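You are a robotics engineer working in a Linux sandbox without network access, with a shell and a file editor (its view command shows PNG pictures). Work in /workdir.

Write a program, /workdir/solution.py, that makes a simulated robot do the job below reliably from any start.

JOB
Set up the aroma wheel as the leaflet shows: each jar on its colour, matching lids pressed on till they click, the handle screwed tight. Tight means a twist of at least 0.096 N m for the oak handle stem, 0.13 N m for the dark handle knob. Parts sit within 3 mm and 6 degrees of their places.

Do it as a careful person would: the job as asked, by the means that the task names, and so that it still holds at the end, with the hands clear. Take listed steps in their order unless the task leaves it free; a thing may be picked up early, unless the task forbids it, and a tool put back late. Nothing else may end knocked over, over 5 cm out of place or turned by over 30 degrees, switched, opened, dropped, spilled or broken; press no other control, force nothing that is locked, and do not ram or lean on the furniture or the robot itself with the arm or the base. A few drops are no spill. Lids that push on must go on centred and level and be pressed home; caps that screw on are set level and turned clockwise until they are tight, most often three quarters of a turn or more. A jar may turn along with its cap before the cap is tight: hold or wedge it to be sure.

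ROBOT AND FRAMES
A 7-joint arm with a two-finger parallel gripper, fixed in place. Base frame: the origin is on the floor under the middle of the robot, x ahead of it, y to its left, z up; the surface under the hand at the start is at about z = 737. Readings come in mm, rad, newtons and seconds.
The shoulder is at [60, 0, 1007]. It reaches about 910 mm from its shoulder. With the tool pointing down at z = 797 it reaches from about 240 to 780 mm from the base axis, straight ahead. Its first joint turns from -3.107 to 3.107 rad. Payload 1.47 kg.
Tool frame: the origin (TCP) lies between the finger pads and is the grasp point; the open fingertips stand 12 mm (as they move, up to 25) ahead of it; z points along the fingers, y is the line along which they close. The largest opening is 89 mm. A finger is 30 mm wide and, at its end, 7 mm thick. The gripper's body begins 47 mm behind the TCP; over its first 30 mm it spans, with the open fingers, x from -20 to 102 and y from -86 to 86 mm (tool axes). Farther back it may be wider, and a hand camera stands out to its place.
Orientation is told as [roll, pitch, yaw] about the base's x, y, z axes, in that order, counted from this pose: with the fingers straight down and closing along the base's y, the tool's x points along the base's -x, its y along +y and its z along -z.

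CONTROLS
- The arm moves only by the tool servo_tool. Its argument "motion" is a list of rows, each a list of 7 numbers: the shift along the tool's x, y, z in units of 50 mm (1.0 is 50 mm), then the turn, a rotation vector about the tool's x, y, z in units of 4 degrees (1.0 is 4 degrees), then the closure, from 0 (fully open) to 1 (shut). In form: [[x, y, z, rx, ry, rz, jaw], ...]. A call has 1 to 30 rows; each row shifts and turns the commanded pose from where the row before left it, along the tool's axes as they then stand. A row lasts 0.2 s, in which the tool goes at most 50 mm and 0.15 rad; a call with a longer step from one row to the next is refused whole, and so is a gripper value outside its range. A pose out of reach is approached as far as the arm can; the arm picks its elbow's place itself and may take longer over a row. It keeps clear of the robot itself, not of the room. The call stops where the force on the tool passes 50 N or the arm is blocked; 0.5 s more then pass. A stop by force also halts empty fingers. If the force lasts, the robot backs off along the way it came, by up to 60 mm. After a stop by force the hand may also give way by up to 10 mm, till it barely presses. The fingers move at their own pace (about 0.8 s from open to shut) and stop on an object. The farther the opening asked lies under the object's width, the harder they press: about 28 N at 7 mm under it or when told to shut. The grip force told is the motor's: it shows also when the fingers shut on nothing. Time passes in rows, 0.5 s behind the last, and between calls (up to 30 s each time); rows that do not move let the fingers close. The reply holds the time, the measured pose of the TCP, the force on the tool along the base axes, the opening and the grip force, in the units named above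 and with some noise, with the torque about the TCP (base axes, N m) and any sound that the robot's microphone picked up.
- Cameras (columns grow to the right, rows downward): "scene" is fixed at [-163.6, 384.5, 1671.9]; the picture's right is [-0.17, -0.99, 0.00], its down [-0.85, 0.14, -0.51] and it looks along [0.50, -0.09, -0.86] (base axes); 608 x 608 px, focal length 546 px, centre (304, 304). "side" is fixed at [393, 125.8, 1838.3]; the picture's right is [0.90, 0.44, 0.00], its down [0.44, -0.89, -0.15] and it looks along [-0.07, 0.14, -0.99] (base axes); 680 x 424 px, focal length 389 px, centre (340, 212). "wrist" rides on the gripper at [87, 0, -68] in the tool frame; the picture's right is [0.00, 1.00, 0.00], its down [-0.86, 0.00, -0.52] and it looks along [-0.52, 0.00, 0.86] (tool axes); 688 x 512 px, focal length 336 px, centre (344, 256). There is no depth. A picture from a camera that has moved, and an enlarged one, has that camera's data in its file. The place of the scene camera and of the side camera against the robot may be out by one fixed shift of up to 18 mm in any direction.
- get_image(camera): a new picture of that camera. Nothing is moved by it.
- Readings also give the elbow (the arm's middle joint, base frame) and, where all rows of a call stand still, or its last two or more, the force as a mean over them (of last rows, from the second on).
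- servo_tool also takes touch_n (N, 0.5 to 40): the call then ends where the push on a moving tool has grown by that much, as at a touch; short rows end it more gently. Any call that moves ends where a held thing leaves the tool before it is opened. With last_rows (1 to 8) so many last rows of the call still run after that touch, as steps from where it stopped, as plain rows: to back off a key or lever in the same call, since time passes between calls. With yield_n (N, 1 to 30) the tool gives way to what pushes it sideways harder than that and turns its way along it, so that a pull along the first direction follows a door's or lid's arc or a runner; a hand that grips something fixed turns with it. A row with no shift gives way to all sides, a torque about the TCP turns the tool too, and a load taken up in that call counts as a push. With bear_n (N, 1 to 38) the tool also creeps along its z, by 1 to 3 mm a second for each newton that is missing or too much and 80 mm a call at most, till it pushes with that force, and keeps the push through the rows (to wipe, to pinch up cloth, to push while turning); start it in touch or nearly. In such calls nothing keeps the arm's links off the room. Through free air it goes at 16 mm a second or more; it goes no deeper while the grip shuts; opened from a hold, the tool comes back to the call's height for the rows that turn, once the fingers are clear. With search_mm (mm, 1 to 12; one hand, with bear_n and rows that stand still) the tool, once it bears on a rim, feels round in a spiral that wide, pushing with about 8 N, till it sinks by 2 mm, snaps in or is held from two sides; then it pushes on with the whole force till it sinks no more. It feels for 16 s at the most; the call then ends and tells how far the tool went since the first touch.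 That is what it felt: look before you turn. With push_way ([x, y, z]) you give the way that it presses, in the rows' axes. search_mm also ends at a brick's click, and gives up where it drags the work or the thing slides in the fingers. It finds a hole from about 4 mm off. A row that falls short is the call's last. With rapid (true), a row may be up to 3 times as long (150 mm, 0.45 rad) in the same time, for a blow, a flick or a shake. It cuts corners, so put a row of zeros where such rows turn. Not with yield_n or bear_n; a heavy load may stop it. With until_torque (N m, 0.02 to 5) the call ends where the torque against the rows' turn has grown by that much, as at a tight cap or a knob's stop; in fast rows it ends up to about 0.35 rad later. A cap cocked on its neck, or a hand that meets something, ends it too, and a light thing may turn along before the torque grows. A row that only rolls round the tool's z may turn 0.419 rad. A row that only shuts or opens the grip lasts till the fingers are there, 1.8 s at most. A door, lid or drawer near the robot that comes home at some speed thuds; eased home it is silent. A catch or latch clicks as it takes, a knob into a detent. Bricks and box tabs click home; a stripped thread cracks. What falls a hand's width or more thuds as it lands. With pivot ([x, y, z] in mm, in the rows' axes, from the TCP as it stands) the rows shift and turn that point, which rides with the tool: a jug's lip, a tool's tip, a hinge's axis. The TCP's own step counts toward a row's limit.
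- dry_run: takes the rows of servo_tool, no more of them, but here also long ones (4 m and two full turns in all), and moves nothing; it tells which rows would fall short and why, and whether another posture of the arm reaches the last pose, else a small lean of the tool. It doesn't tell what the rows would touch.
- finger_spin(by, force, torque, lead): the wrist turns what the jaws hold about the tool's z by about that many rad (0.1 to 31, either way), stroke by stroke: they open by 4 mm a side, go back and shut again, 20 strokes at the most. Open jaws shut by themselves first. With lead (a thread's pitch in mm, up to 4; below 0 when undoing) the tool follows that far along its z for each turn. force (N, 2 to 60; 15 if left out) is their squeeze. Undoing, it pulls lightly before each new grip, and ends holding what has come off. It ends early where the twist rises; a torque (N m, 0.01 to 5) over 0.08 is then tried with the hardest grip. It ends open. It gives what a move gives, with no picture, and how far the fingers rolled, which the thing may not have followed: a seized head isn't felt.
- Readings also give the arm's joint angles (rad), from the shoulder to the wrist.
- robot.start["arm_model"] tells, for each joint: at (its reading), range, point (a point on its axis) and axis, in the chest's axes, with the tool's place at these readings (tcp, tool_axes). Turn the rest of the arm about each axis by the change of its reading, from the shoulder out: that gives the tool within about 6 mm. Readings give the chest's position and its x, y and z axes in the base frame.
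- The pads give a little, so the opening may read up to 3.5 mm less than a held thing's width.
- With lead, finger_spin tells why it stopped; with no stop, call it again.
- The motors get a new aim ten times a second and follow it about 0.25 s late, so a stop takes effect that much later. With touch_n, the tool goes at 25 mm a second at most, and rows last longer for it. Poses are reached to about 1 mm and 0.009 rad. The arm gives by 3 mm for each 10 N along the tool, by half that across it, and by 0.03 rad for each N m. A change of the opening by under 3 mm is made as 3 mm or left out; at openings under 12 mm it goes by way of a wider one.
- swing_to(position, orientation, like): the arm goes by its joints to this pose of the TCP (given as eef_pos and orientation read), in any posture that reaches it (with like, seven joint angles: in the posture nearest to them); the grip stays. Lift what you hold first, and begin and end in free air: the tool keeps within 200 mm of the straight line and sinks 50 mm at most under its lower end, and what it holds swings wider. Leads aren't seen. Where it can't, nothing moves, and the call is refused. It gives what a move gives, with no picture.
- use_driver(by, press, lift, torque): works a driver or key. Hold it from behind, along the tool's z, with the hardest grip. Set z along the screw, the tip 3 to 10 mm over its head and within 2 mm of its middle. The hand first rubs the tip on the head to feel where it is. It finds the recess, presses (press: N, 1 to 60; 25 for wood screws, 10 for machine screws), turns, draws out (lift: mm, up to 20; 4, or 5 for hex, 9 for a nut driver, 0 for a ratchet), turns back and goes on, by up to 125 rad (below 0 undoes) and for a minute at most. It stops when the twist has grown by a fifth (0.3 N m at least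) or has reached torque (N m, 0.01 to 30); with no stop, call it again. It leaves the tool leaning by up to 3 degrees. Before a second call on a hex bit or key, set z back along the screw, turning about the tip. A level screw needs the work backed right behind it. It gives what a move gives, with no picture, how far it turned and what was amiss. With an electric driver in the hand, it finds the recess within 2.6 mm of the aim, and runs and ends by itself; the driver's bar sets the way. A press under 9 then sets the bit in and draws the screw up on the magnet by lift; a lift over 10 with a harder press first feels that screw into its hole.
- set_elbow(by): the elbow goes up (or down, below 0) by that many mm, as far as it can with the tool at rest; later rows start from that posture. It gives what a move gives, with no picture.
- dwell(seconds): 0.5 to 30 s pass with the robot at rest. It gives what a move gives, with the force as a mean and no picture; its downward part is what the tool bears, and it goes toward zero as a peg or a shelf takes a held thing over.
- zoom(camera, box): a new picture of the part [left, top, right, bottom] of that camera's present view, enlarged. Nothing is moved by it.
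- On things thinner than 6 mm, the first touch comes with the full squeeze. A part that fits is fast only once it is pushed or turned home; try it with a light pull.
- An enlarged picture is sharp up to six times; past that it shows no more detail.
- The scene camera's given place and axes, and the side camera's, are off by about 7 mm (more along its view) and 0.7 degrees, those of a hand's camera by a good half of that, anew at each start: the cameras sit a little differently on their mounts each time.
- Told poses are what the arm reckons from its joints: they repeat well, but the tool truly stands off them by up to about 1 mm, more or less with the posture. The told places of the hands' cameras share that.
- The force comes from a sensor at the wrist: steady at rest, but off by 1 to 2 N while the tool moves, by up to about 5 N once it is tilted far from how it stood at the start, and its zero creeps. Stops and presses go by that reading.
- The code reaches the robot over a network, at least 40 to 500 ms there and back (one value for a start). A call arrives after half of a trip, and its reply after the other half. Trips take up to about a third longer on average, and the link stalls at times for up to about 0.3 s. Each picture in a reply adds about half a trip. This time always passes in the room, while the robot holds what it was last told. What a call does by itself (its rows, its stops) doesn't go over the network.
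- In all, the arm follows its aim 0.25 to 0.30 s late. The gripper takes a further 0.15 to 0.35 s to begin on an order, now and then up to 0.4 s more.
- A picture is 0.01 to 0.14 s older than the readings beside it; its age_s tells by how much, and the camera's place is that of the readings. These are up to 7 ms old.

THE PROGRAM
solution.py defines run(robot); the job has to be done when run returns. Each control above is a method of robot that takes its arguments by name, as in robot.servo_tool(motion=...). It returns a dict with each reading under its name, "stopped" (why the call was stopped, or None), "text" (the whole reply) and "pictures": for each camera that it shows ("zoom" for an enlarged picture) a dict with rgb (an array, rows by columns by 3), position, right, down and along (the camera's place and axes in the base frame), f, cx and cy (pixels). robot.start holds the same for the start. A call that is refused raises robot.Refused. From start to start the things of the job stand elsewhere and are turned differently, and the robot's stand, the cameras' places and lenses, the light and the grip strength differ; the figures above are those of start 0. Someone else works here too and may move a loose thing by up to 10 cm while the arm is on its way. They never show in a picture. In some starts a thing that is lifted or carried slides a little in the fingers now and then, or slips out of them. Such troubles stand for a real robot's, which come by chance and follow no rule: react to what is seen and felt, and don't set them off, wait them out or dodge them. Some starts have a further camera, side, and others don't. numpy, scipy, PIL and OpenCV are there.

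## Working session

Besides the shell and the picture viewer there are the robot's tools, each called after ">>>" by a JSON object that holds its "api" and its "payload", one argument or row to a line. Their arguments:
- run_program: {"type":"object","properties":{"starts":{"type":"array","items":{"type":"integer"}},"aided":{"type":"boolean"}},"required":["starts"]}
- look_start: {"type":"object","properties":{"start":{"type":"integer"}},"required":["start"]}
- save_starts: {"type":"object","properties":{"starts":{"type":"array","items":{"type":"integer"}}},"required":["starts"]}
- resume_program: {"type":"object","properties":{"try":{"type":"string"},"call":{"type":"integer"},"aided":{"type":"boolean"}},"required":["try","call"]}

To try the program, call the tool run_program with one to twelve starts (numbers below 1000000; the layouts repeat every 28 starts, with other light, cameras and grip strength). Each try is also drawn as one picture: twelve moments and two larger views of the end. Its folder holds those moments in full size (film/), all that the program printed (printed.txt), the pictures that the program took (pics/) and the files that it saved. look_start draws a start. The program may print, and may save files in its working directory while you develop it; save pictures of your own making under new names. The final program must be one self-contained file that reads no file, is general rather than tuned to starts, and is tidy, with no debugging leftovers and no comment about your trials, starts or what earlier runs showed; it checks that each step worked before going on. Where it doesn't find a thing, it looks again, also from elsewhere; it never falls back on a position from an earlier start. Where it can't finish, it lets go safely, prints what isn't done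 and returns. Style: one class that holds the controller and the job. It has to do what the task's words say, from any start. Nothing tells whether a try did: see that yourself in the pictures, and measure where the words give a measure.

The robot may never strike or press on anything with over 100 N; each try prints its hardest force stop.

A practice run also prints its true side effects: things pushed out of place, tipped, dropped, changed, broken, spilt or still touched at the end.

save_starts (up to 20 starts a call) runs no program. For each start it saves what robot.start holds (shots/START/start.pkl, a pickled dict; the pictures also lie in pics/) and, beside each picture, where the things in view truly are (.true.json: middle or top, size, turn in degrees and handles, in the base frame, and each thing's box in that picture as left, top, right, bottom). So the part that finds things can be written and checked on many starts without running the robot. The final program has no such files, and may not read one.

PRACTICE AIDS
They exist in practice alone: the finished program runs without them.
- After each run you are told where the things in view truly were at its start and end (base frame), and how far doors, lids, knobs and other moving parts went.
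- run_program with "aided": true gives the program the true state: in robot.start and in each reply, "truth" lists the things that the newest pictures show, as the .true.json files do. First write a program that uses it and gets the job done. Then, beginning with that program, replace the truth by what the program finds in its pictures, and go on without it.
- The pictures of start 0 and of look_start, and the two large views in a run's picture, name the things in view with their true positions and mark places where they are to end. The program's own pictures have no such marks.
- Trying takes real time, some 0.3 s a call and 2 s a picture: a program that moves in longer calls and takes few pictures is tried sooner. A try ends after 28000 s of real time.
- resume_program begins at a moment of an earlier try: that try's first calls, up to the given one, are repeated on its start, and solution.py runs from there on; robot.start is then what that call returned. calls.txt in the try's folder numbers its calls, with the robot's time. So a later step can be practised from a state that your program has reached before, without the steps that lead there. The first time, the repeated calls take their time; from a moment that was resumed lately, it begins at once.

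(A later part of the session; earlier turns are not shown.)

View /tmp/m.png

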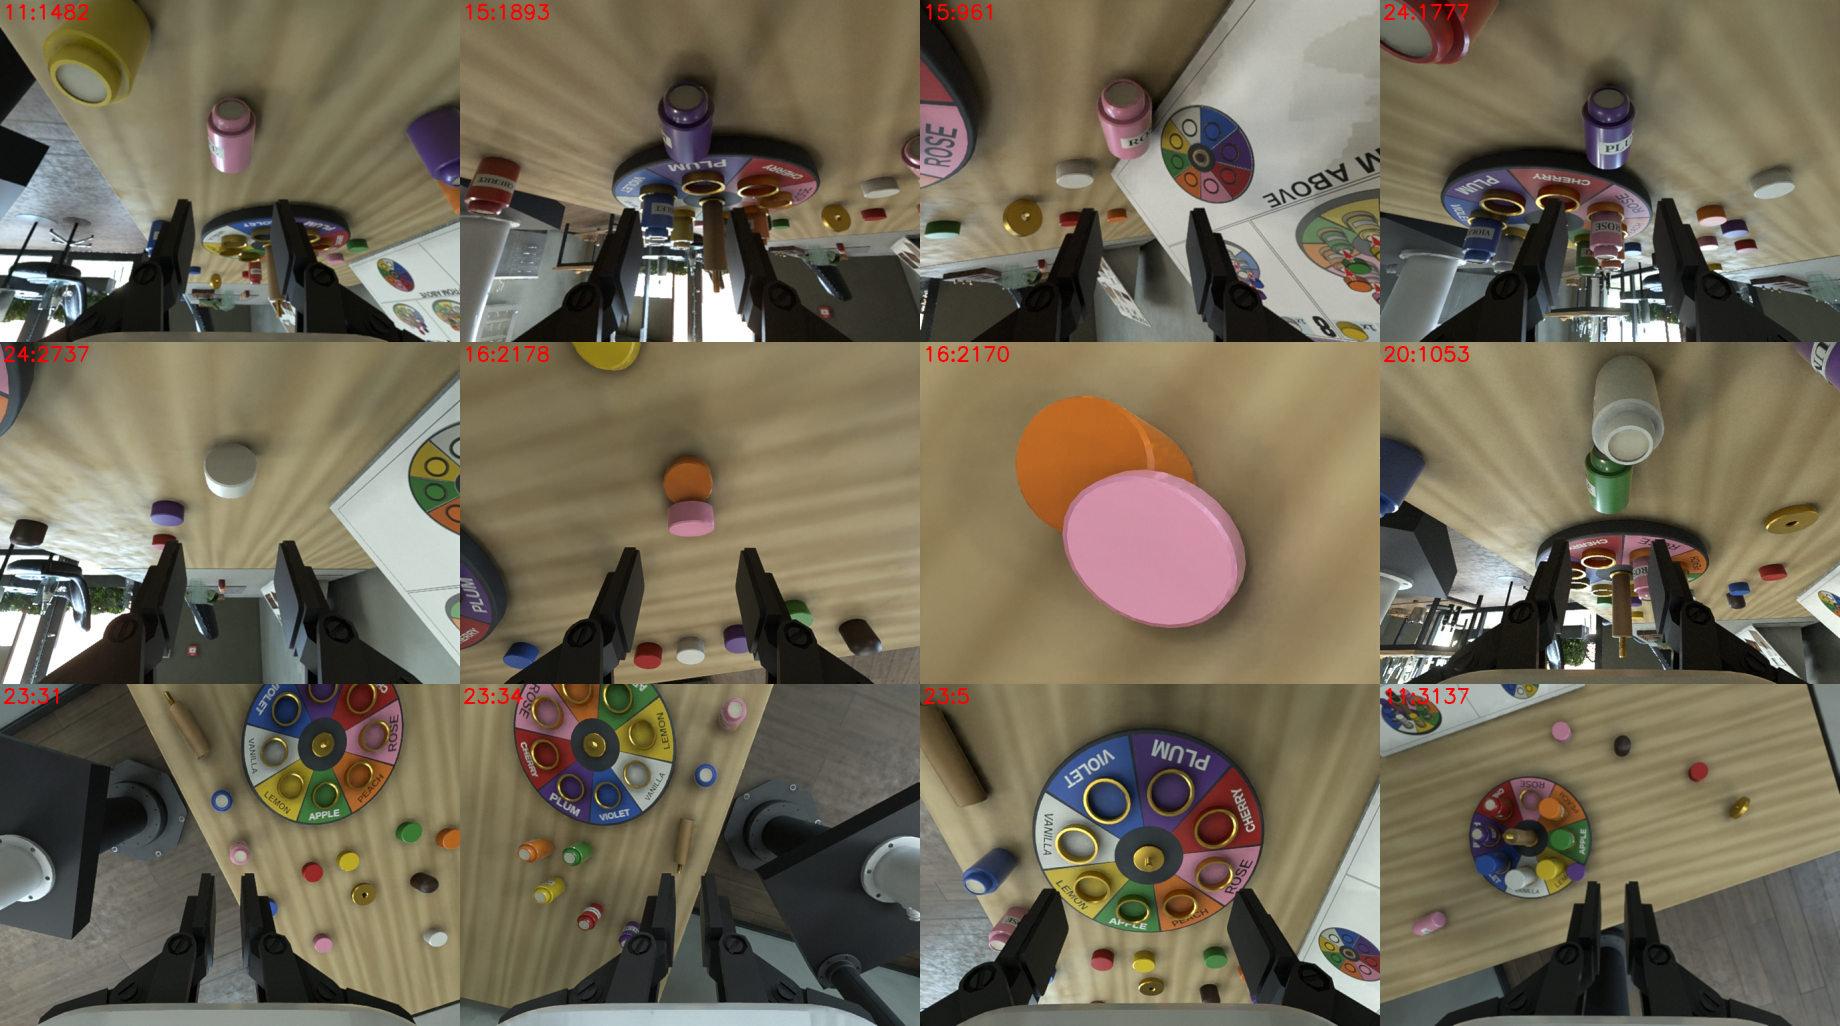

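```bash
cd /workdir; f() { awk -v a=$2 -v b=$3 '$1+0>=a && $1!="#" {p=1} $1+0>b && $1!="#" {p=0} p' runs/015_start$1/trace.txt | grep "#\|feel\|grip\|left the" | cut -c1-${4:-170}; echo; }; f 20 35 215;  f 11 3115 3139; f 15 1690 1745;  grep -h "onwheel" runs/015*/trace.txt | cut -c1-120
```

```text
  # settle oak stem [535.27 431.24 753.89] [ 0.41 -0.91  0.  ] | 2.29/0.74[ 0.41 -0.91  0.  ] 1.75/0.53[-0.41  0.91  0.  ] 0.84/0.29[0. 0. 1.] 
  # find oak stem True 0.84 0.61 [535.87 430.82 753.89] [ 0.4  -0.92  0.  ] 
45 pick>reach_for>feel  motio=12 touch=6 116.0 [560.0,376.6,776.0] [-0.3,0.3,1.2] [-0.01,-0.05,0.01] 37.9 0.0 [0.2,0.2,0.8,0.9,-2.1] stopped in row 12: touch
  # stock oak stem 0.84 0.70 None [641.61 416.89 753.89] [-0.76 -0.65  0.  ]
  # settle oak stem [639.74 415.36 753.89] [-0.76 -0.65  0.  ] | 2.36/0.87[-0.76 -0.65  0.  ] 1.82/0.60[0.76 0.65 0.  ] 0.90/0.30[0. 0. 1.] 
  # find oak stem True 0.90 0.76 [640.   414.87 753.89] [-0.76 -0.65  0.  ] 
64 pick>reach_for>feel  motio=12 touch=6 161.9 [600.1,377.0,775.8] [0.1,0.0,0.1] [-0.02,0.0,0.02] 37.9 0.0 [0.8,-0.3,0.7,0.7,2.5] 
65 take_upright>pick>grip  motio=1 163.4 [600.0,377.0,775.9] [0.1,0.1,0.4] [-0.03,0.03,0.03] 24.8 25.3 [0.8,-0.3,0.7,0.7,2.5] 
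  # gripped oak stem [ 0.56 -0.31 -0.2 ] 0.77
  # held stem [-0.12 -0.4   0.03] 0.0 0.83
73 take_upright>set_down>feel  motio=28 touch=4 180.4 [526.0,402.4,796.1] [0.2,0.1,0.9] [-0.05,0.0,0.09] 24.8 25.5 [-0.1,0.6,1.0,1.1,-2.4] stopped in row 13: touch
  # set down -0.0 [ 0. -0.  1.]
74 set_down>release>grip  motio=1 182.0 [526.0,402.4,796.1] [0.3,0.2,0.3] [-0.05,-0.01,0.07] 44.8 0.0 [-0.1,0.6,1.0,1.1,-2.4] 
  # settle oak stem [517.17 423.83 741.59] [0. 0. 1.] | 2.64/1.00[0. 0. 1.] 1.56/0.71[ 0.  0. -1.] 0.72/0.26[1.   0.09 0.  ] 
  # find oak stem True 0.89 0.83 [517.67 423.83 741.59]  
90 pick>reach_for>feel  motio=13 touch=6 213.0 [517.0,424.1,808.3] [0.1,0.1,0.0] [-0.01,0.0,0.03] 42.8 0.0 [0.8,-0.0,0.0,0.9,-0.0] 
91 take_upright>pick>grip  motio=1 214.3 [517.2,424.1,808.6] [0.3,0.0,0.4] [-0.02,-0.01,0.03] 24.8 22.7 [0.8,-0.0,0.0,0.9,-0.0] 
  # gripped oak stem [ 0.18 -0.01 -0.  ] 0.56
94 travel>go_through>go_through  motio=11 217.6 [416.9,241.5,886.9] [0.1,-0.1,-0.5] [0.0,0.0,0.03] 14.8 0.0 [0.7,-0.1,-0.0,0.9,0.0] stopped in row 11: the held thing left
  # PRINT Trying again: stopped in row 11: the held thing left the tool; the commanded pose is now the measured one
  # stock oak stem 0.00 0.00 None None None
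  # wheel True [417.75 242.46 741.59] 26.6 (298, 339)
  # onwheel oak stem None 0.66 0.57 [442.59 282.07 774.98] [-0.94 -0.33 -0.01]
111 pick>reach_for>feel  motio=8 touch=6 267.9 [394.1,261.8,794.6] [-0.1,1.9,1.2] [0.01,-0.02,0.05] 38.8 0.1 [0.7,-0.1,0.4,0.4,-0.0] 
112 take_upright>pick>grip  motio=1 269.2 [393.8,260.8,794.2] [0.1,0.1,-0.2] [-0.03,0.01,0.02] 24.8 22.6 [0.7,-0.1,0.4,0.4,-0.1] 
  # gripped oak stem [ 1.46 -0.2   0.16] 0.76
  # held stem [ 0.1   0.1  -1.25] 0.0 0.77
119 take_upright>set_down>feel  motio=28 touch=4 278.8 [512.7,425.1,774.9] [-0.1,0.0,0.5] [-0.02,-0.04,0.0] 24.8 23.5 [1.0,-0.2,0.1,0.8,1.2] stopped in row 12: touch
  # set down 2.3 [-0.9   0.44 -0.  ]
120 set_down>release>grip  motio=1 280.2 [512.7,425.0,774.9] [0.0,-0.1,-0.1] [0.01,-0.02,0.01] 44.4 0.0 [1.0,-0.2,0.1,0.8,1.2] 
  # settle oak stem [561.11 402.62 753.89] [-0.9   0.44  0.  ] | 2.05/0.68[-0.9   0.44  0.  ] 1.64/0.49[ 0.9  -0.43  0.  ] 0.89/0.29[0. 0. 1.] 
  # find oak stem True 0.77 0.71 [561.48 402.15 753.89] [-0.9   0.44  0.  ] 
134 pick>reach_for>feel  motio=12 touch=6 308.0 [511.1,425.7,772.9] [0.3,0.0,0.2] [0.01,0.03,0.02] 38.4 0.0 [1.0,-0.2,-0.5,0.7,-1.5] 
135 take_upright>pick>grip  motio=1 309.5 [510.9,425.7,773.0] [0.2,-0.1,0.3] [0.02,0.02,0.03] 24.4 23.4 [1.0,-0.2,-0.5,0.7,-1.5] 
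  # gripped oak stem [ 0.41 -0.22 -0.19] 0.77
  # held stem [ 0.34 -0.2  -0.16] 0.0 0.78
142 take_upright>set_down>feel  motio=28 touch=4 320.7 [529.7,407.0,796.5] [0.1,0.4,0.5] [0.03,0.02,0.07] 24.4 23.6 [0.2,0.3,0.8,1.4,-2.2] stopped in row 13: touch
  # set down -0.0 [-0. -0.  1.]
143 set_down>release>grip  motio=1 322.0 [529.7,407.0,796.4] [0.4,0.4,-0.2] [0.01,0.01,0.07] 44.4 0.1 [0.2,0.3,0.8,1.4,-2.2] 
  # settle oak stem [517.   422.84 741.59] [0. 0. 1.] | 2.58/0.99[0. 0. 1.] 1.51/0.70[ 0.  0. -1.] 0.70/0.25[1.   0.09 0.  ] 
  # find oak stem True 0.87 0.85 [517.13 423.09 741.59]  
158 pick>reach_for>feel  motio=13 touch=6 351.3 [516.3,422.0,808.1] [0.5,0.0,0.1] [0.02,0.05,0.02] 42.4 0.1 [0.9,-0.1,0.1,0.9,-0.1] 
159 take_upright>pick>grip  motio=1 352.9 [516.2,422.0,807.9] [0.4,0.0,0.2] [0.01,0.05,0.02] 24.8 23.2 [0.9,-0.1,0.1,0.9,-0.1] 
  # gripped oak stem [ 0.35 -0.19 -0.  ] 0.77
162 travel>go_through>go_through  motio=11 355.1 [507.3,402.2,886.4] [0.4,0.4,-0.4] [-0.05,0.04,0.03] 14.4 0.1 [0.9,-0.1,0.1,1.1,-0.1] stopped in row 4: the held thing le
  # PRINT Trying again: stopped in row 4: the held thing left the tool; the commanded pose is now the measured one
  # stock oak stem 0.97 0.87 None [521.27 424.5  741.59] [0. 0. 1.]
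  # settle oak stem [521.15 424.5  741.59] [0. 0. 1.] | 2.62/0.99[0. 0. 1.] 1.69/0.72[ 0.  0. -1.] 0.72/0.26[0.08 1.   0.  ] 
  # find oak stem True 0.89 0.86 [521.65 424.75 741.59]  
180 pick>reach_for>feel  motio=13 touch=6 386.5 [521.8,424.9,808.1] [0.3,0.1,0.2] [-0.01,0.03,0.01] 42.4 0.0 [0.9,-0.2,0.1,0.9,-0.1] 
181 take_upright>pick>grip  motio=1 388.0 [521.9,424.8,808.4] [0.6,0.0,0.5] [-0.01,0.05,0.0] 24.8 23.4 [0.9,-0.2,0.1,0.9,-0.1] 
  # gripped oak stem [-0.01 -0.18  0.  ] 0.75
184 travel>go_through>go_through  motio=11 390.3 [504.9,387.4,887.9] [0.0,0.1,0.5] [-0.01,0.01,0.02] 14.4 0.1 [0.9,-0.2,0.1,1.0,-0.1] stopped in row 5: the held thing lef
  # PRINT Trying again: stopped in row 5: the held thing left the tool; the commanded pose is now the measured one
  # stock oak stem 0.95 0.85 None [518.58 424.27 741.59] [0. 0. 1.]
  # settle oak stem [518.66 424.69 741.59] [0. 0. 1.] | 2.64/0.99[0. 0. 1.] 1.76/0.72[ 0.  0. -1.] 0.71/0.25[-0.07  1.    0.  ] 
  # find oak stem True 0.89 0.86 [518.91 424.82 741.59]  
202 pick>reach_for>feel  motio=13 touch=6 421.3 [518.5,424.7,808.5] [0.2,0.3,0.3] [-0.04,0.02,0.01] 42.4 0.0 [0.9,-0.2,0.1,0.9,-0.1] 
203 take_upright>pick>grip  motio=1 422.9 [518.4,424.7,808.5] [0.2,0.3,0.4] [-0.05,0.04,0.01] 24.8 23.3 [0.9,-0.2,0.1,0.9,-0.1] 
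  # gripped oak stem [ 0.25 -0.28  0.  ] 0.72
  # wheel True [418.   242.78 741.59] 26.6 (322, 327)
  # held stem [-0.   -0.35 -0.37] 0.0 0.74
211 fit>insert>feel  motio=15 touch=8 432.3 [418.2,242.5,836.8] [0.1,0.9,0.5] [-0.07,0.0,-0.01] 24.8 22.8 [0.9,-0.3,0.0,0.7,-0.0] stopped in row 9: touch
  # rest oak stem [0.51 0.53 0.17] [ 0.71 -0.15 -6.38]
  # screwed stem True 24.7

  # pressed True [ 0.74  0.89 -0.77] [-2.8 -2.9 14.4]
  # settle purple lid [436.46 177.7  749.7 ] [-0. -0.  1.] | 2.88/1.00[ 0.  0. -1.] 2.24/1.00[0. 0. 1.] 1.16/0.62[0.75 0.66 0.  ] [np.float64(-1.0), 0.0]
  # find purple lid True 1.00 0.74 [436.96 177.45 749.7 ]  [np.float64(0.86), 0.01]
3129 pick>reach_for>feel  motio=12 touch=6 5879.1 [437.0,177.6,776.7] [0.1,-0.8,-1.1] [0.1,-0.03,0.01] 52.1 0.0 [0.5,-0.0,0.0,0.5,-0.0] 
3130 take_upright>pick>grip  motio=1 5880.6 [437.0,177.6,776.9] [0.0,-0.5,-0.8] [0.07,-0.04,0.0] 33.2 22.4 [0.5,-0.0,0.0,0.5,-0.0] 
  # gripped purple lid [-0.18 -0.78  0.  ] 0.78
  # DROP purple lid [460.8 285.9 879.4] 75
  # PRINT Trying again: dropped
  # stock purple lid 0.49 0.60 None [458.15 243.5  749.7 ] [0. 0. 1.]
  # PRINT Trying again: there is no room to take the purple lid

  # find green jar True 1.00 0.67 [389.87 503.84 764.85] [ 0.56 -0.83  0.  ] 
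1693 pick>reach_for>feel  motio=12 touch=6 3837.2 [405.2,480.4,779.4] [-0.3,-1.5,1.1] [0.13,-0.08,-0.06] 45.6 0.0 [0.9,-0.1,0.7,0.8,1.3] 
1694 take_upright>pick>grip  motio=1 3838.8 [405.1,480.3,779.3] [-0.8,-1.6,1.0] [0.14,-0.12,-0.08] 31.9 23.5 [0.9,-0.1,0.7,0.8,1.3] 
  # gripped green jar [ 0.16  0.31 -0.07] 0.71
  # held jar [ 0.79 -0.2  -0.37] 0.0 0.62
1702 take_upright>set_down>feel  motio=28 touch=4 3857.7 [418.1,478.8,777.7] [0.3,-1.3,0.9] [0.02,-0.09,-0.14] 31.9 23.5 [0.4,0.5,0.4,1.6,-2.2] stopped in row 12: touch
  # set down 1.9 [ 0. -0.  1.]
1703 set_down>release>grip  motio=1 3859.3 [418.2,478.7,777.7] [0.5,-1.4,0.9] [0.02,-0.08,-0.13] 51.6 0.0 [0.4,0.5,0.4,1.6,-2.2] 
  # settle green jar [402.78 484.48 748.85] [0. 0. 1.] | 2.34/1.00[0. 0. 1.] 1.85/0.92[ 0.  0. -1.] 1.39/0.65[-0.13  0.99  0.  ] 
  # find green jar True 0.99 0.64 [403.28 485.48 748.85]  
1719 pick>reach_for>feel  motio=8 touch=6 3894.8 [403.5,485.3,792.7] [0.0,-1.1,1.5] [0.15,0.0,0.01] 49.7 0.1 [1.0,-0.0,0.0,0.8,-0.0] 
1720 take_upright>pick>grip  motio=1 3896.5 [403.6,485.4,793.1] [-0.2,-0.9,1.6] [0.12,-0.02,0.01] 31.7 23.4 [1.0,-0.0,0.0,0.8,-0.0] 
  # gripped green jar [-0.97 -0.08  0.  ] 0.73
  # wheel True [484.57 265.27 748.85] 312.5 (173, 181)
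  # held jar [-0.    0.4   0.62] 0.0 0.72
1728 fit>insert>feel  motio=17 touch=8 3912.7 [510.4,197.0,812.4] [-0.1,-1.7,1.8] [0.18,0.01,0.02] 31.7 23.0 [0.9,-0.5,0.2,0.7,1.5] stopped in row 12: touch
  # rest green jar [ 0.62  0.34 -0.33] [-0.1  -0.7   0.33]
1729 fit>release>grip  motio=1 3914.4 [510.3,197.0,812.4] [0.0,-1.6,1.3] [0.22,0.01,0.02] 40.8 0.1 [0.9,-0.5,0.2,0.7,1.5] 
  # wheel True [484.63 265.13 748.85] 312.5 (224, 256)
1734 fit>press>feel  motio=13 touch=5 3924.1 [509.6,198.4,840.9] [0.0,-1.5,1.1] [0.21,0.0,0.01] 0.0 17.1 [0.9,-0.5,0.2,0.8,1.5] stopped in row 12: touch
  # touch jar [ 0.36  0.93 -1.92]
  # pressed False [ 0.36  0.93 -1.92] [ 0.  -0.3 -0.4]
1741 pick>reach_for>feel  motio=12 touch=6 3945.1 [399.1,380.6,782.1] [-0.8,-1.6,2.0] [0.3,0.12,0.23] 46.1 0.2 [1.0,0.3,-1.0,1.4,2.4] 
1742 take_upright>pick>grip  motio=1 3946.8 [399.2,380.6,782.1] [-0.9,-1.7,2.0] [0.3,0.1,0.25] 22.1 0.1 [1.0,0.3,-1.0,1.4,2.4] 
1743 take_upright>pick>grip  motio=1 3948.5 [399.2,380.6,782.1] [-0.7,-1.6,2.1] [0.3,0.13,0.22] 46.1 0.1 [1.0,0.3,-1.0,1.4,2.4] 
  # PRINT Trying again: the fingers missed the yellow jar

  # onwheel orange lid None 0.62 0.48 [586.66 230.96 766.06] [0.04 0.02 1.  ]
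  # onwheel oak stem None 0.66 0.57 [442.59 282.07 774.98] [-0.94 -0.33 -0.01]
  # onwheel oak stem None 0.88 0.45 [397.1  323.52 762.32] [-0.01  0.01  1.  ]
```

```bash
cd /workdir/dev; wc -l p*.py; cat p0_head.py; cat p1_motion.py
```

```text
  227 p0_head.py
  154 p1_motion.py
  200 p2_vision.py
  328 p3_parts.py
  331 p4_plan.py
  277 p5_job.py
   22 prof.py
   25 prof2.py
 1564 total
"""Sets up the aroma wheel in the leaflet's order: stem, collar, knob, the jars, the lids.

Lengths are in mm, angles in rad, forces in N and torques in N m, in the robot's base frame.
"""
from functools import lru_cache
from itertools import product
from types import SimpleNamespace

import cv2
import numpy as np
from scipy.ndimage import maximum_filter1d, uniform_filter
from scipy.optimize import least_squares
from scipy.spatial import ConvexHull
from scipy.spatial.transform import Rotation

UP = np.array([0.0, 0.0, 1.0])

# The robot.
SHOULDER = np.array([60.0, 0.0, 1007.0])
NOMINAL_TABLE = 737.0
FULL_OPENING, NARROW_OPENING = 88.7, 14.0
UPPER_ARM, FOREARM, FOREARM_CRANK, WRIST_OFFSET, HAND_LENGTH = 297.7, 351.2, 0.2225, 76.0, 247.0
REST_JOINTS = (-0.17, 0.0, 1.95, 0.0, 1.36, 0.0)
MAX_STRETCH, ROLL_LIMIT, LINK_RADIUS = 638.0, 2.8, 70.0
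CRUISE_HEIGHT, CRUISE_ROOM = 68.0, 17.0
ARM_STIFFNESS = 1.7
CAMERA_PLACE = np.array([87.0, 0.0, -68.5])
CAMERA_AXIS = np.array([-0.517, 0.0, 0.856])

# The wheel. SECTORS runs anticlockwise from the wheel's zero direction.
SECTORS = ("orange", "pink", "red", "purple", "blue", "white", "yellow", "green")
LEAFLET_ORDER = ("pink", "orange", "green", "yellow", "white", "blue", "purple", "red")
WHEEL_RADIUS, WHEEL_HEIGHT, WHEEL_MAP_REACH = 118.0, 19.0, 124.0
PRINT_INNER, PRINT_OUTER = 35.8, 114.3
SEAT_CIRCLE, SEAT_RADIUS, SEAT_HEIGHT = 72.0, 20.0, 9.0
PAINT = {"orange": (190, 105, 40), "pink": (200, 125, 155), "red": (160, 35, 35), "purple": (85, 45, 125),
         "blue": (45, 85, 175), "white": (190, 190, 185), "yellow": (195, 165, 40), "green": (60, 135, 55)}

# The parts: convex pieces given as (radius, height) profiles round an axis that starts at the foot.
SHAPES = {
    "jar": (((15, 0), (16, 1.6), (16, 39), (15, 40.3)), ((11.7, 40.3), (11.7, 47.5), (10.3, 50))),
    "lid": (((16.4, 0), (17, 0.9), (17, 14), (16, 16)),),
    "collar": (((21.3, 0), (22, 0.9), (22, 7.4), (21, 9)),),
    "knob": (((14, 0), (16, 1.5), (16, 19.5), (14.5, 25.2), (11.3, 29), (6, 31.5)),),
    "stem": (((10.5, 0), (12.3, 1.5), (12.3, 74.7), (10.5, 75.7)), ((3.8, 75.7), (3.8, 95.3), (2.5, 97))),
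}
TOP_RINGS = {"jar": (10.3, 8.6), "lid": (16.0,), "collar": (21.0, 5.9), "knob": (), "stem": ()}

# Heights over a part's foot: of the fingertips when it stands, and of the grip when it lies.
GRIP_LEVELS = {"stem": 42.0, "collar": 1.0, "knob": 4.0, "jar": 20.0, "lid": 2.5}
LYING_GRIP_LEVELS = {"stem": 52.0, "collar": 4.5, "knob": 13.0, "jar": 26.0, "lid": 8.0}

# Where a part's foot ends (over the table; a lid's over its jar's foot), and from how far above that
# it starts to enter its place and has to be screwed or pressed.
HANDLE_LEVELS = {"stem": 22.3, "collar": 98.4, "knob": 107.4}
LID_LEVEL = 42.0
ENTRY_DEPTHS = {"stem": 15.0, "collar": 21.0, "knob": 12.0, "jar": 12.0, "lid": 8.0}
FASTENING_DEPTHS = {"stem": 6.2, "collar": 0.0, "knob": 7.5, "jar": 0.0, "lid": 1.5}
TIGHT = {"stem": 0.096, "knob": 0.13}
TIGHT_MARGIN, THREAD_PITCH, HARDEST_PRESS = 1.5, 1.25, 40.0

# The leaflet, an A3 sheet that leans back on its stand.
LEAFLET_WIDTH, LEAFLET_LENGTH, LEAFLET_SLOPE = 420.0, 300.0, np.radians(60)

# Colours, once a picture is balanced so that the table's wood has the colour WOOD:
# name -> (least and greatest hue in degrees, least and greatest saturation), counted from NEUTRAL.
WOOD = np.array([140, 128, 92], dtype=np.float32)
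NEUTRAL = np.array([-0.005, 0.035], dtype=np.float32)
HUES = {"pink": (-27, 42, 0.07, 0.225), "red": (14, 43, 0.21, 1), "orange": (43, 63, 0.22, 1),
        "yellow": (70, 100, 0.18, 1), "green": (108, 175, 0.09, 1), "blue": (-135, -86, 0.07, 1),
        "purple": (-86, -24, 0.07, 1), "brass": (60, 90, 0.18, 1), "oak": (45, 72, 0.07, 0.27)}


def wrap(angle):
    return (angle + np.pi) % (2 * np.pi) - np.pi


def unit(vector):
    return vector / np.maximum(np.linalg.norm(vector, axis=-1, keepdims=True), 1e-9)


def level(angle):
    """The horizontal unit vector(s) at that angle from the base's x."""
    return np.stack([np.cos(angle), np.sin(angle), np.zeros_like(angle, dtype=float)], axis=-1)


def bearing(vector):
    return np.arctan2(vector[1], vector[0])


def span(vector):
    """Horizontal length."""
    return np.linalg.norm(np.asarray(vector)[..., :2], axis=-1)


def turn(rotation_vector):
    return Rotation.from_rotvec(rotation_vector).as_matrix()


def turn_between(first, second):
    """The rotation vector that takes one unit vector to another by the shortest way."""
    axis = np.cross(first, second)
    return unit(axis) * np.arctan2(np.linalg.norm(axis), first @ second)


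def hand_axes(heading, lean=0.0):
    """Tool axes with the camera on the side `heading` and the fingers pointing toward that side by `lean`."""
    x = level(heading) * np.cos(lean) + UP * np.sin(lean)
    z = level(heading) * np.sin(lean) - UP * np.cos(lean)
    return np.column_stack([x, np.cross(z, x), z])


def radius_of(kind):
    return max(radius for radius, _ in SHAPES[kind][0])


def height_of(kind):
    return SHAPES[kind][-1][-1][1]


def breadth(kind, axis, direction):
    """How broad a part with that axis is along the direction."""
    return 2 * radius_of(kind) * np.linalg.norm(np.cross(axis, direction)) + height_of(kind) * abs(axis @ direction)


def middle_of(kind, foot, axis):
    return foot + axis * height_of(kind) / 2


def stands(axis):
    """Whether a part with that axis stands on one of its ends."""
    return abs(axis[2]) > 0.97


def across(axis, angles):
    """Unit vectors square to the axis, at these angles round it."""
    first = unit(np.cross(axis, [1.0, 0.0, 0.0] if abs(axis[2]) > 0.7 else UP))
    return np.cos(angles)[:, None] * first + np.sin(angles)[:, None] * np.cross(axis, first)


def tip_ahead(opening):
    """How far the fingertips, which swing on 55 mm links, stand ahead of the TCP."""
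    return np.sqrt(55.0 ** 2 - (35.5 - (FULL_OPENING - opening) / 2) ** 2) - 30.0


def hand_boxes(opening):
    """The hand as boxes (low corner, high corner) in the tool frame: finger parts first."""
    half, tip = opening / 2, tip_ahead(opening)
    finger = [((-16, half, tip - 40), (16, half + 7, tip)),
              ((-8, half + 7, tip - 40), (8, half + 14, tip - 8)),
              ((-15, half, -47), (15, half + 18, tip - 39)),
              ((-7, half + 18, -78), (7, 57 + opening / 3, tip - 53))]
    mirrored = [((low[0], -high[1], low[2]), (high[0], -low[1], high[2])) for low, high in finger]
    body = [((-27, -51, -85), (29, 51, -47)), ((-39, -51, -190), (39, 51, -85)),
            ((-57, -17, -120), (-30, 17, -81)), ((73, -16, -100), (108, 16, -64))]
    return np.array(finger + mirrored + body, dtype=float)


@lru_cache(maxsize=None)
def hand_points(opening):
    """Points all over the hand, in the tool frame."""
    clouds = []
    for index, (low, high) in enumerate(hand_boxes(opening)):
        pitch = 6 if index in (0, 1, 4, 5) else 13
        ticks = [np.linspace(a, b, int((b - a) / pitch) + 2) for a, b in zip(low, high)]
        cloud = np.stack(np.meshgrid(*ticks), axis=-1).reshape(-1, 3)
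        clouds.append(cloud[((cloud == low) | (cloud == high)).any(axis=1)])
    return np.vstack(clouds)


def posture(position, axes):
    """The arm's elbow-up posture for a tool pose: its wrist, forearm, last joint, and whether it is easy to take."""
    pointing = axes[:, 2]
    flange = position - pointing * HAND_LENGTH
    inward = offset = turn(turn_between(-UP, pointing)) @ -level(bearing(flange - SHOULDER))
    for _ in range(4):
        wrist = flange + offset * WRIST_OFFSET
        stretch = np.linalg.norm(wrist - SHOULDER)
        out = unit(wrist - SHOULDER)
        cosine = (FOREARM ** 2 + stretch ** 2 - UPPER_ARM ** 2) / (2 * FOREARM * stretch)
        dip = np.arccos(np.clip(cosine, -1, 1)) + FOREARM_CRANK
        forearm = out * np.cos(dip) - unit(UP - out * out[2]) * np.sin(dip)
        bend = pointing * (forearm @ pointing) - forearm
        offset = unit(bend)
    roll = np.arctan2(-offset @ axes[:, 1], -offset @ axes[:, 0])
    easy = 170 < stretch < MAX_STRETCH and abs(roll) < ROLL_LIMIT and bend @ inward > 0.15
    return SimpleNamespace(flange=flange, wrist=wrist, forearm=forearm, roll=roll, stretch=stretch, easy=easy)


def cylinder_distance(points, foot, axis, radius, height):
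    along = (points - foot) @ axis
    radial = np.sqrt(np.maximum(((points - foot) ** 2).sum(axis=-1) - along ** 2, 0)) - radius
    axial = np.abs(along - height / 2) - height / 2
    return np.hypot(np.maximum(radial, 0), np.maximum(axial, 0)) + np.minimum(np.maximum(radial, axial), 0)


def resting_axes():
    """The axes that a part on the table can have: upright, lying and upside down."""
    return [[UP], list(level(np.radians(np.arange(0, 360, 10)))), [-UP]]


class AromaWheelJob:
    """The controller and the job."""

    def __init__(self, robot):
        self.robot = robot
        self.clicked = False
        self.read(robot.start)
        self.aim = (self.position, self.axes)
        self.closure = 0.0
        self.held = None
        self.camera_error = np.zeros(6)
        self.table = NOMINAL_TABLE
        self.hub = None
        self.wheel_yaw = 0.0
        self.wood = self.chroma(WOOD)
        self.wheel_colours = {}
        self.leaflet = None
        self.work_area = None
        self.bounds = np.array([[0.0, 0.0, -np.inf]])
        self.hard_stops = 0
        self.wary = False
        kinds = [("stem", "oak"), ("collar", "brass"), ("knob", "dark")]
        kinds += [(kind, colour) for kind in ("jar", "lid") for colour in LEAFLET_ORDER]
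        self.parts = [SimpleNamespace(name=f"{colour} {kind}", kind=kind, colour=colour, foot=None, axis=UP,
                                      fitted=False) for kind, colour in kinds]

    # ------------------------------------------------------------------ moving

    def read(self, reply):
        """Takes in a reply's readings. Tells why the call was stopped, if it was."""
        self.reply = reply
        self.position = np.array(reply["eef_pos"], dtype=float)
        self.axes = Rotation.from_euler("xyz", reply["orientation"]).as_matrix() @ np.diag([-1.0, 1.0, -1.0])
        self.opening = reply["width"]
        self.force = np.array(reply["contact_force"], dtype=float)
        self.clicked |= any(sound in str(reply.get("heard")) for sound in ("snap", "click"))
        return reply.get("stopped")

    def follow(self, poses, **options):
        """Sends the tool through the poses, one row each. Tells why it was stopped, if it was."""
        for first in range(0, len(poses), 30):
            rows = []
            for position, axes in poses[first:first + 30]:
                shift = self.aim[1].T @ (position - self.aim[0]) / 50
                spin = Rotation.from_matrix(self.aim[1].T @ axes).as_rotvec(degrees=True) / 4
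                rows.append(np.r_[shift, spin, self.closure].tolist())
                self.aim = (position, axes)
            stopped = self.read(self.robot.servo_tool(motion=rows, **options))
            if stopped:
                self.correct_aim(1.0)
                return stopped
        return None

    def correct_aim(self, share):
        """Rows count from the commanded pose, which is not told: keeps its estimate near the measured pose."""
        shift, spin = self.position - self.aim[0], Rotation.from_matrix(self.axes @ self.aim[1].T).as_rotvec()
        if np.linalg.norm(shift) > 2 or np.linalg.norm(spin) > 0.02:
            share = 1.0
        self.aim = (self.aim[0] + shift * share, turn(spin * share) @ self.aim[1])

    @staticmethod
    def line(start, end, step):
        """Poses along the straight line between two poses."""
        spin = Rotation.from_matrix(end[1] @ start[1].T).as_rotvec()
        count = int(max(np.linalg.norm(end[0] - start[0]) / step, np.linalg.norm(spin) / 0.12)) + 1
        return [(start[0] + (end[0] - start[0]) * s, turn(spin * s) @ start[1])
                for s in np.arange(1, count + 1) / count]

    def go_through(self, poses, share=0.3):
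        """Follows the poses through free air; goes a little way back along them where the arm meets something."""
        course = [self.aim] + poses
        stopped = self.follow(poses)
        if stopped:
            nearest = np.argmin([np.linalg.norm(position - self.position) + 200 * np.linalg.norm(axes - self.axes)
                                 for position, axes in course])
            if "left the tool" not in stopped:
                self.hard_stops += 1
                back = course[:max(1, nearest)][:-7:-1]
                self.follow(self.line(self.aim, back[0], 20) + back)
            elif self.held is None:
                stopped = self.follow(self.line(self.aim, course[nearest], 20) + course[nearest:])
        if stopped:
            raise RuntimeError(stopped)
        self.correct_aim(share)

    def move(self, position, axes, share=0.3):
        self.go_through(self.line(self.aim, (position, axes), 20) + [(position, axes)], share)

    def feel(self, position, axes, force, step=2.0):
        """Goes toward the pose till it gets there or meets that force. Tells whether it met it."""
        start = self.aim[0]
        stopped = self.follow(self.line(self.aim, (position, axes), step), touch_n=force)
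        if stopped and "as was asked" not in stopped:
            raise RuntimeError(stopped)
        if stopped:
            way = unit(position - start)
            self.aim = (start + way * (way @ (self.position - start)), axes)
        return bool(stopped)

    def rise(self, height):
        self.move(np.r_[self.aim[0][:2], self.position[2] + height], self.aim[1])

    @staticmethod
    def to_polar(position, axes):
        """A pose as bearing, radius and height about the first joint, the tool's lean (2) and the wrist's roll."""
        angle = bearing(position - SHOULDER)
        local = turn(-UP * angle) @ axes
        lean = turn_between(-UP, local[:, 2])
        roll = bearing(turn(-lean) @ local[:, 0])
        return np.array([angle, span(position - SHOULDER), position[2], lean[0], lean[1], roll])

    @staticmethod
    def from_polar(polar):
        angle, radius, height, lean_x, lean_y, roll = polar
        position = np.r_[SHOULDER[:2], height] + level(angle) * radius
        return position, turn(UP * angle) @ turn([lean_x, lean_y, 0.0]) @ hand_axes(roll)

    def arc(self, start, end):
        """Poses round the robot's base between two poses; the wrist never rolls through its stop."""
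        first, last = self.to_polar(*start), self.to_polar(*end)
        wrist = -self.reply["joint angles"][6]
        first[5] = wrist + wrap(first[5] - wrist)
        roll = posture(*end).roll
        if abs(last[5]) > 2:
            last[5] = roll + wrap(last[5] - roll)
        change = last - first
        length = np.linalg.norm([change[0] * max(first[1], last[1]), change[1], change[2]])
        leaning = max(np.linalg.norm(first[3:5]), np.linalg.norm(last[3:5]))
        spin = np.hypot(change[0] + change[5], np.linalg.norm(change[3:5])) + abs(change[0]) * leaning
        count = int(max(length / 40, spin / 0.115)) + 1
        return [self.from_polar(first + change * s) for s in np.arange(1, count + 1) / count]

    def travel(self, position, axes):
        """Goes up, across as low as the things on the table allow, and down to the pose."""
        goal = (position, axes)
        points = self.moving_points(max(self.opening, FULL_OPENING * (1 - self.closure)))
        course = [self.aim] + [self.off_the_walls(*pose) for pose in self.arc(self.aim, goal)]
        heights = []
        for place, turned in course:
            cloud = place + points @ turned.T
            lift = max(0.0, self.table + CRUISE_HEIGHT - cloud[:, 2].min())
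            while self.leaflet and self.room(cloud + UP * lift).min() < CRUISE_ROOM:
                lift += 10
            heights.append(place[2] + lift)
        course = [(np.r_[place[:2], height], turned)
                  for (place, turned), height in zip(course, maximum_filter1d(heights, 3))]
        corners = [self.aim] + course[:1] + course + course[-1:] + [goal]
        self.go_through([pose for leg in zip(corners, corners[1:]) for pose in self.line(*leg, 45)])
        if not self.is_at(goal):
            self.move(*goal)
        if not self.is_at(goal):
            raise RuntimeError("the arm did not get to where it was sent")

    def rest_pose(self):
        """A pose high over the table's near side, at the hand's present bearing."""
        return self.off_the_walls(*self.from_polar([bearing(self.position - SHOULDER), 430, self.table + 330, 0, 0, 0]))

    def straighten_arm(self):
        """Brings the elbow back into the arm's upright plane once it has wandered to one side."""
        if abs(self.reply["joint angles"][2]) > 0.45:
            position, axes = self.rest_pose()
            if self.position[2] < self.table + 200:
                self.travel(position, axes)
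            angle = float(bearing(position - SHOULDER))
            self.read(self.robot.swing_to(position=position.tolist(), orientation=[0.0, 0.0, wrap(angle + np.pi)],
                                          like=[angle, *REST_JOINTS]))
            self.correct_aim(1.0)

    def is_at(self, pose):
        return (np.linalg.norm(self.position - pose[0]) < 4
                and Rotation.from_matrix(self.axes.T @ pose[1]).magnitude() < 0.03)

    def ask_opening(self, opening):
        """Sets the opening that the fingers take during the next move."""
        self.closure = float(np.clip(1 - opening / FULL_OPENING, 0, 1))

    def grip(self, opening):
        self.ask_opening(opening)
        self.follow([self.aim])
```

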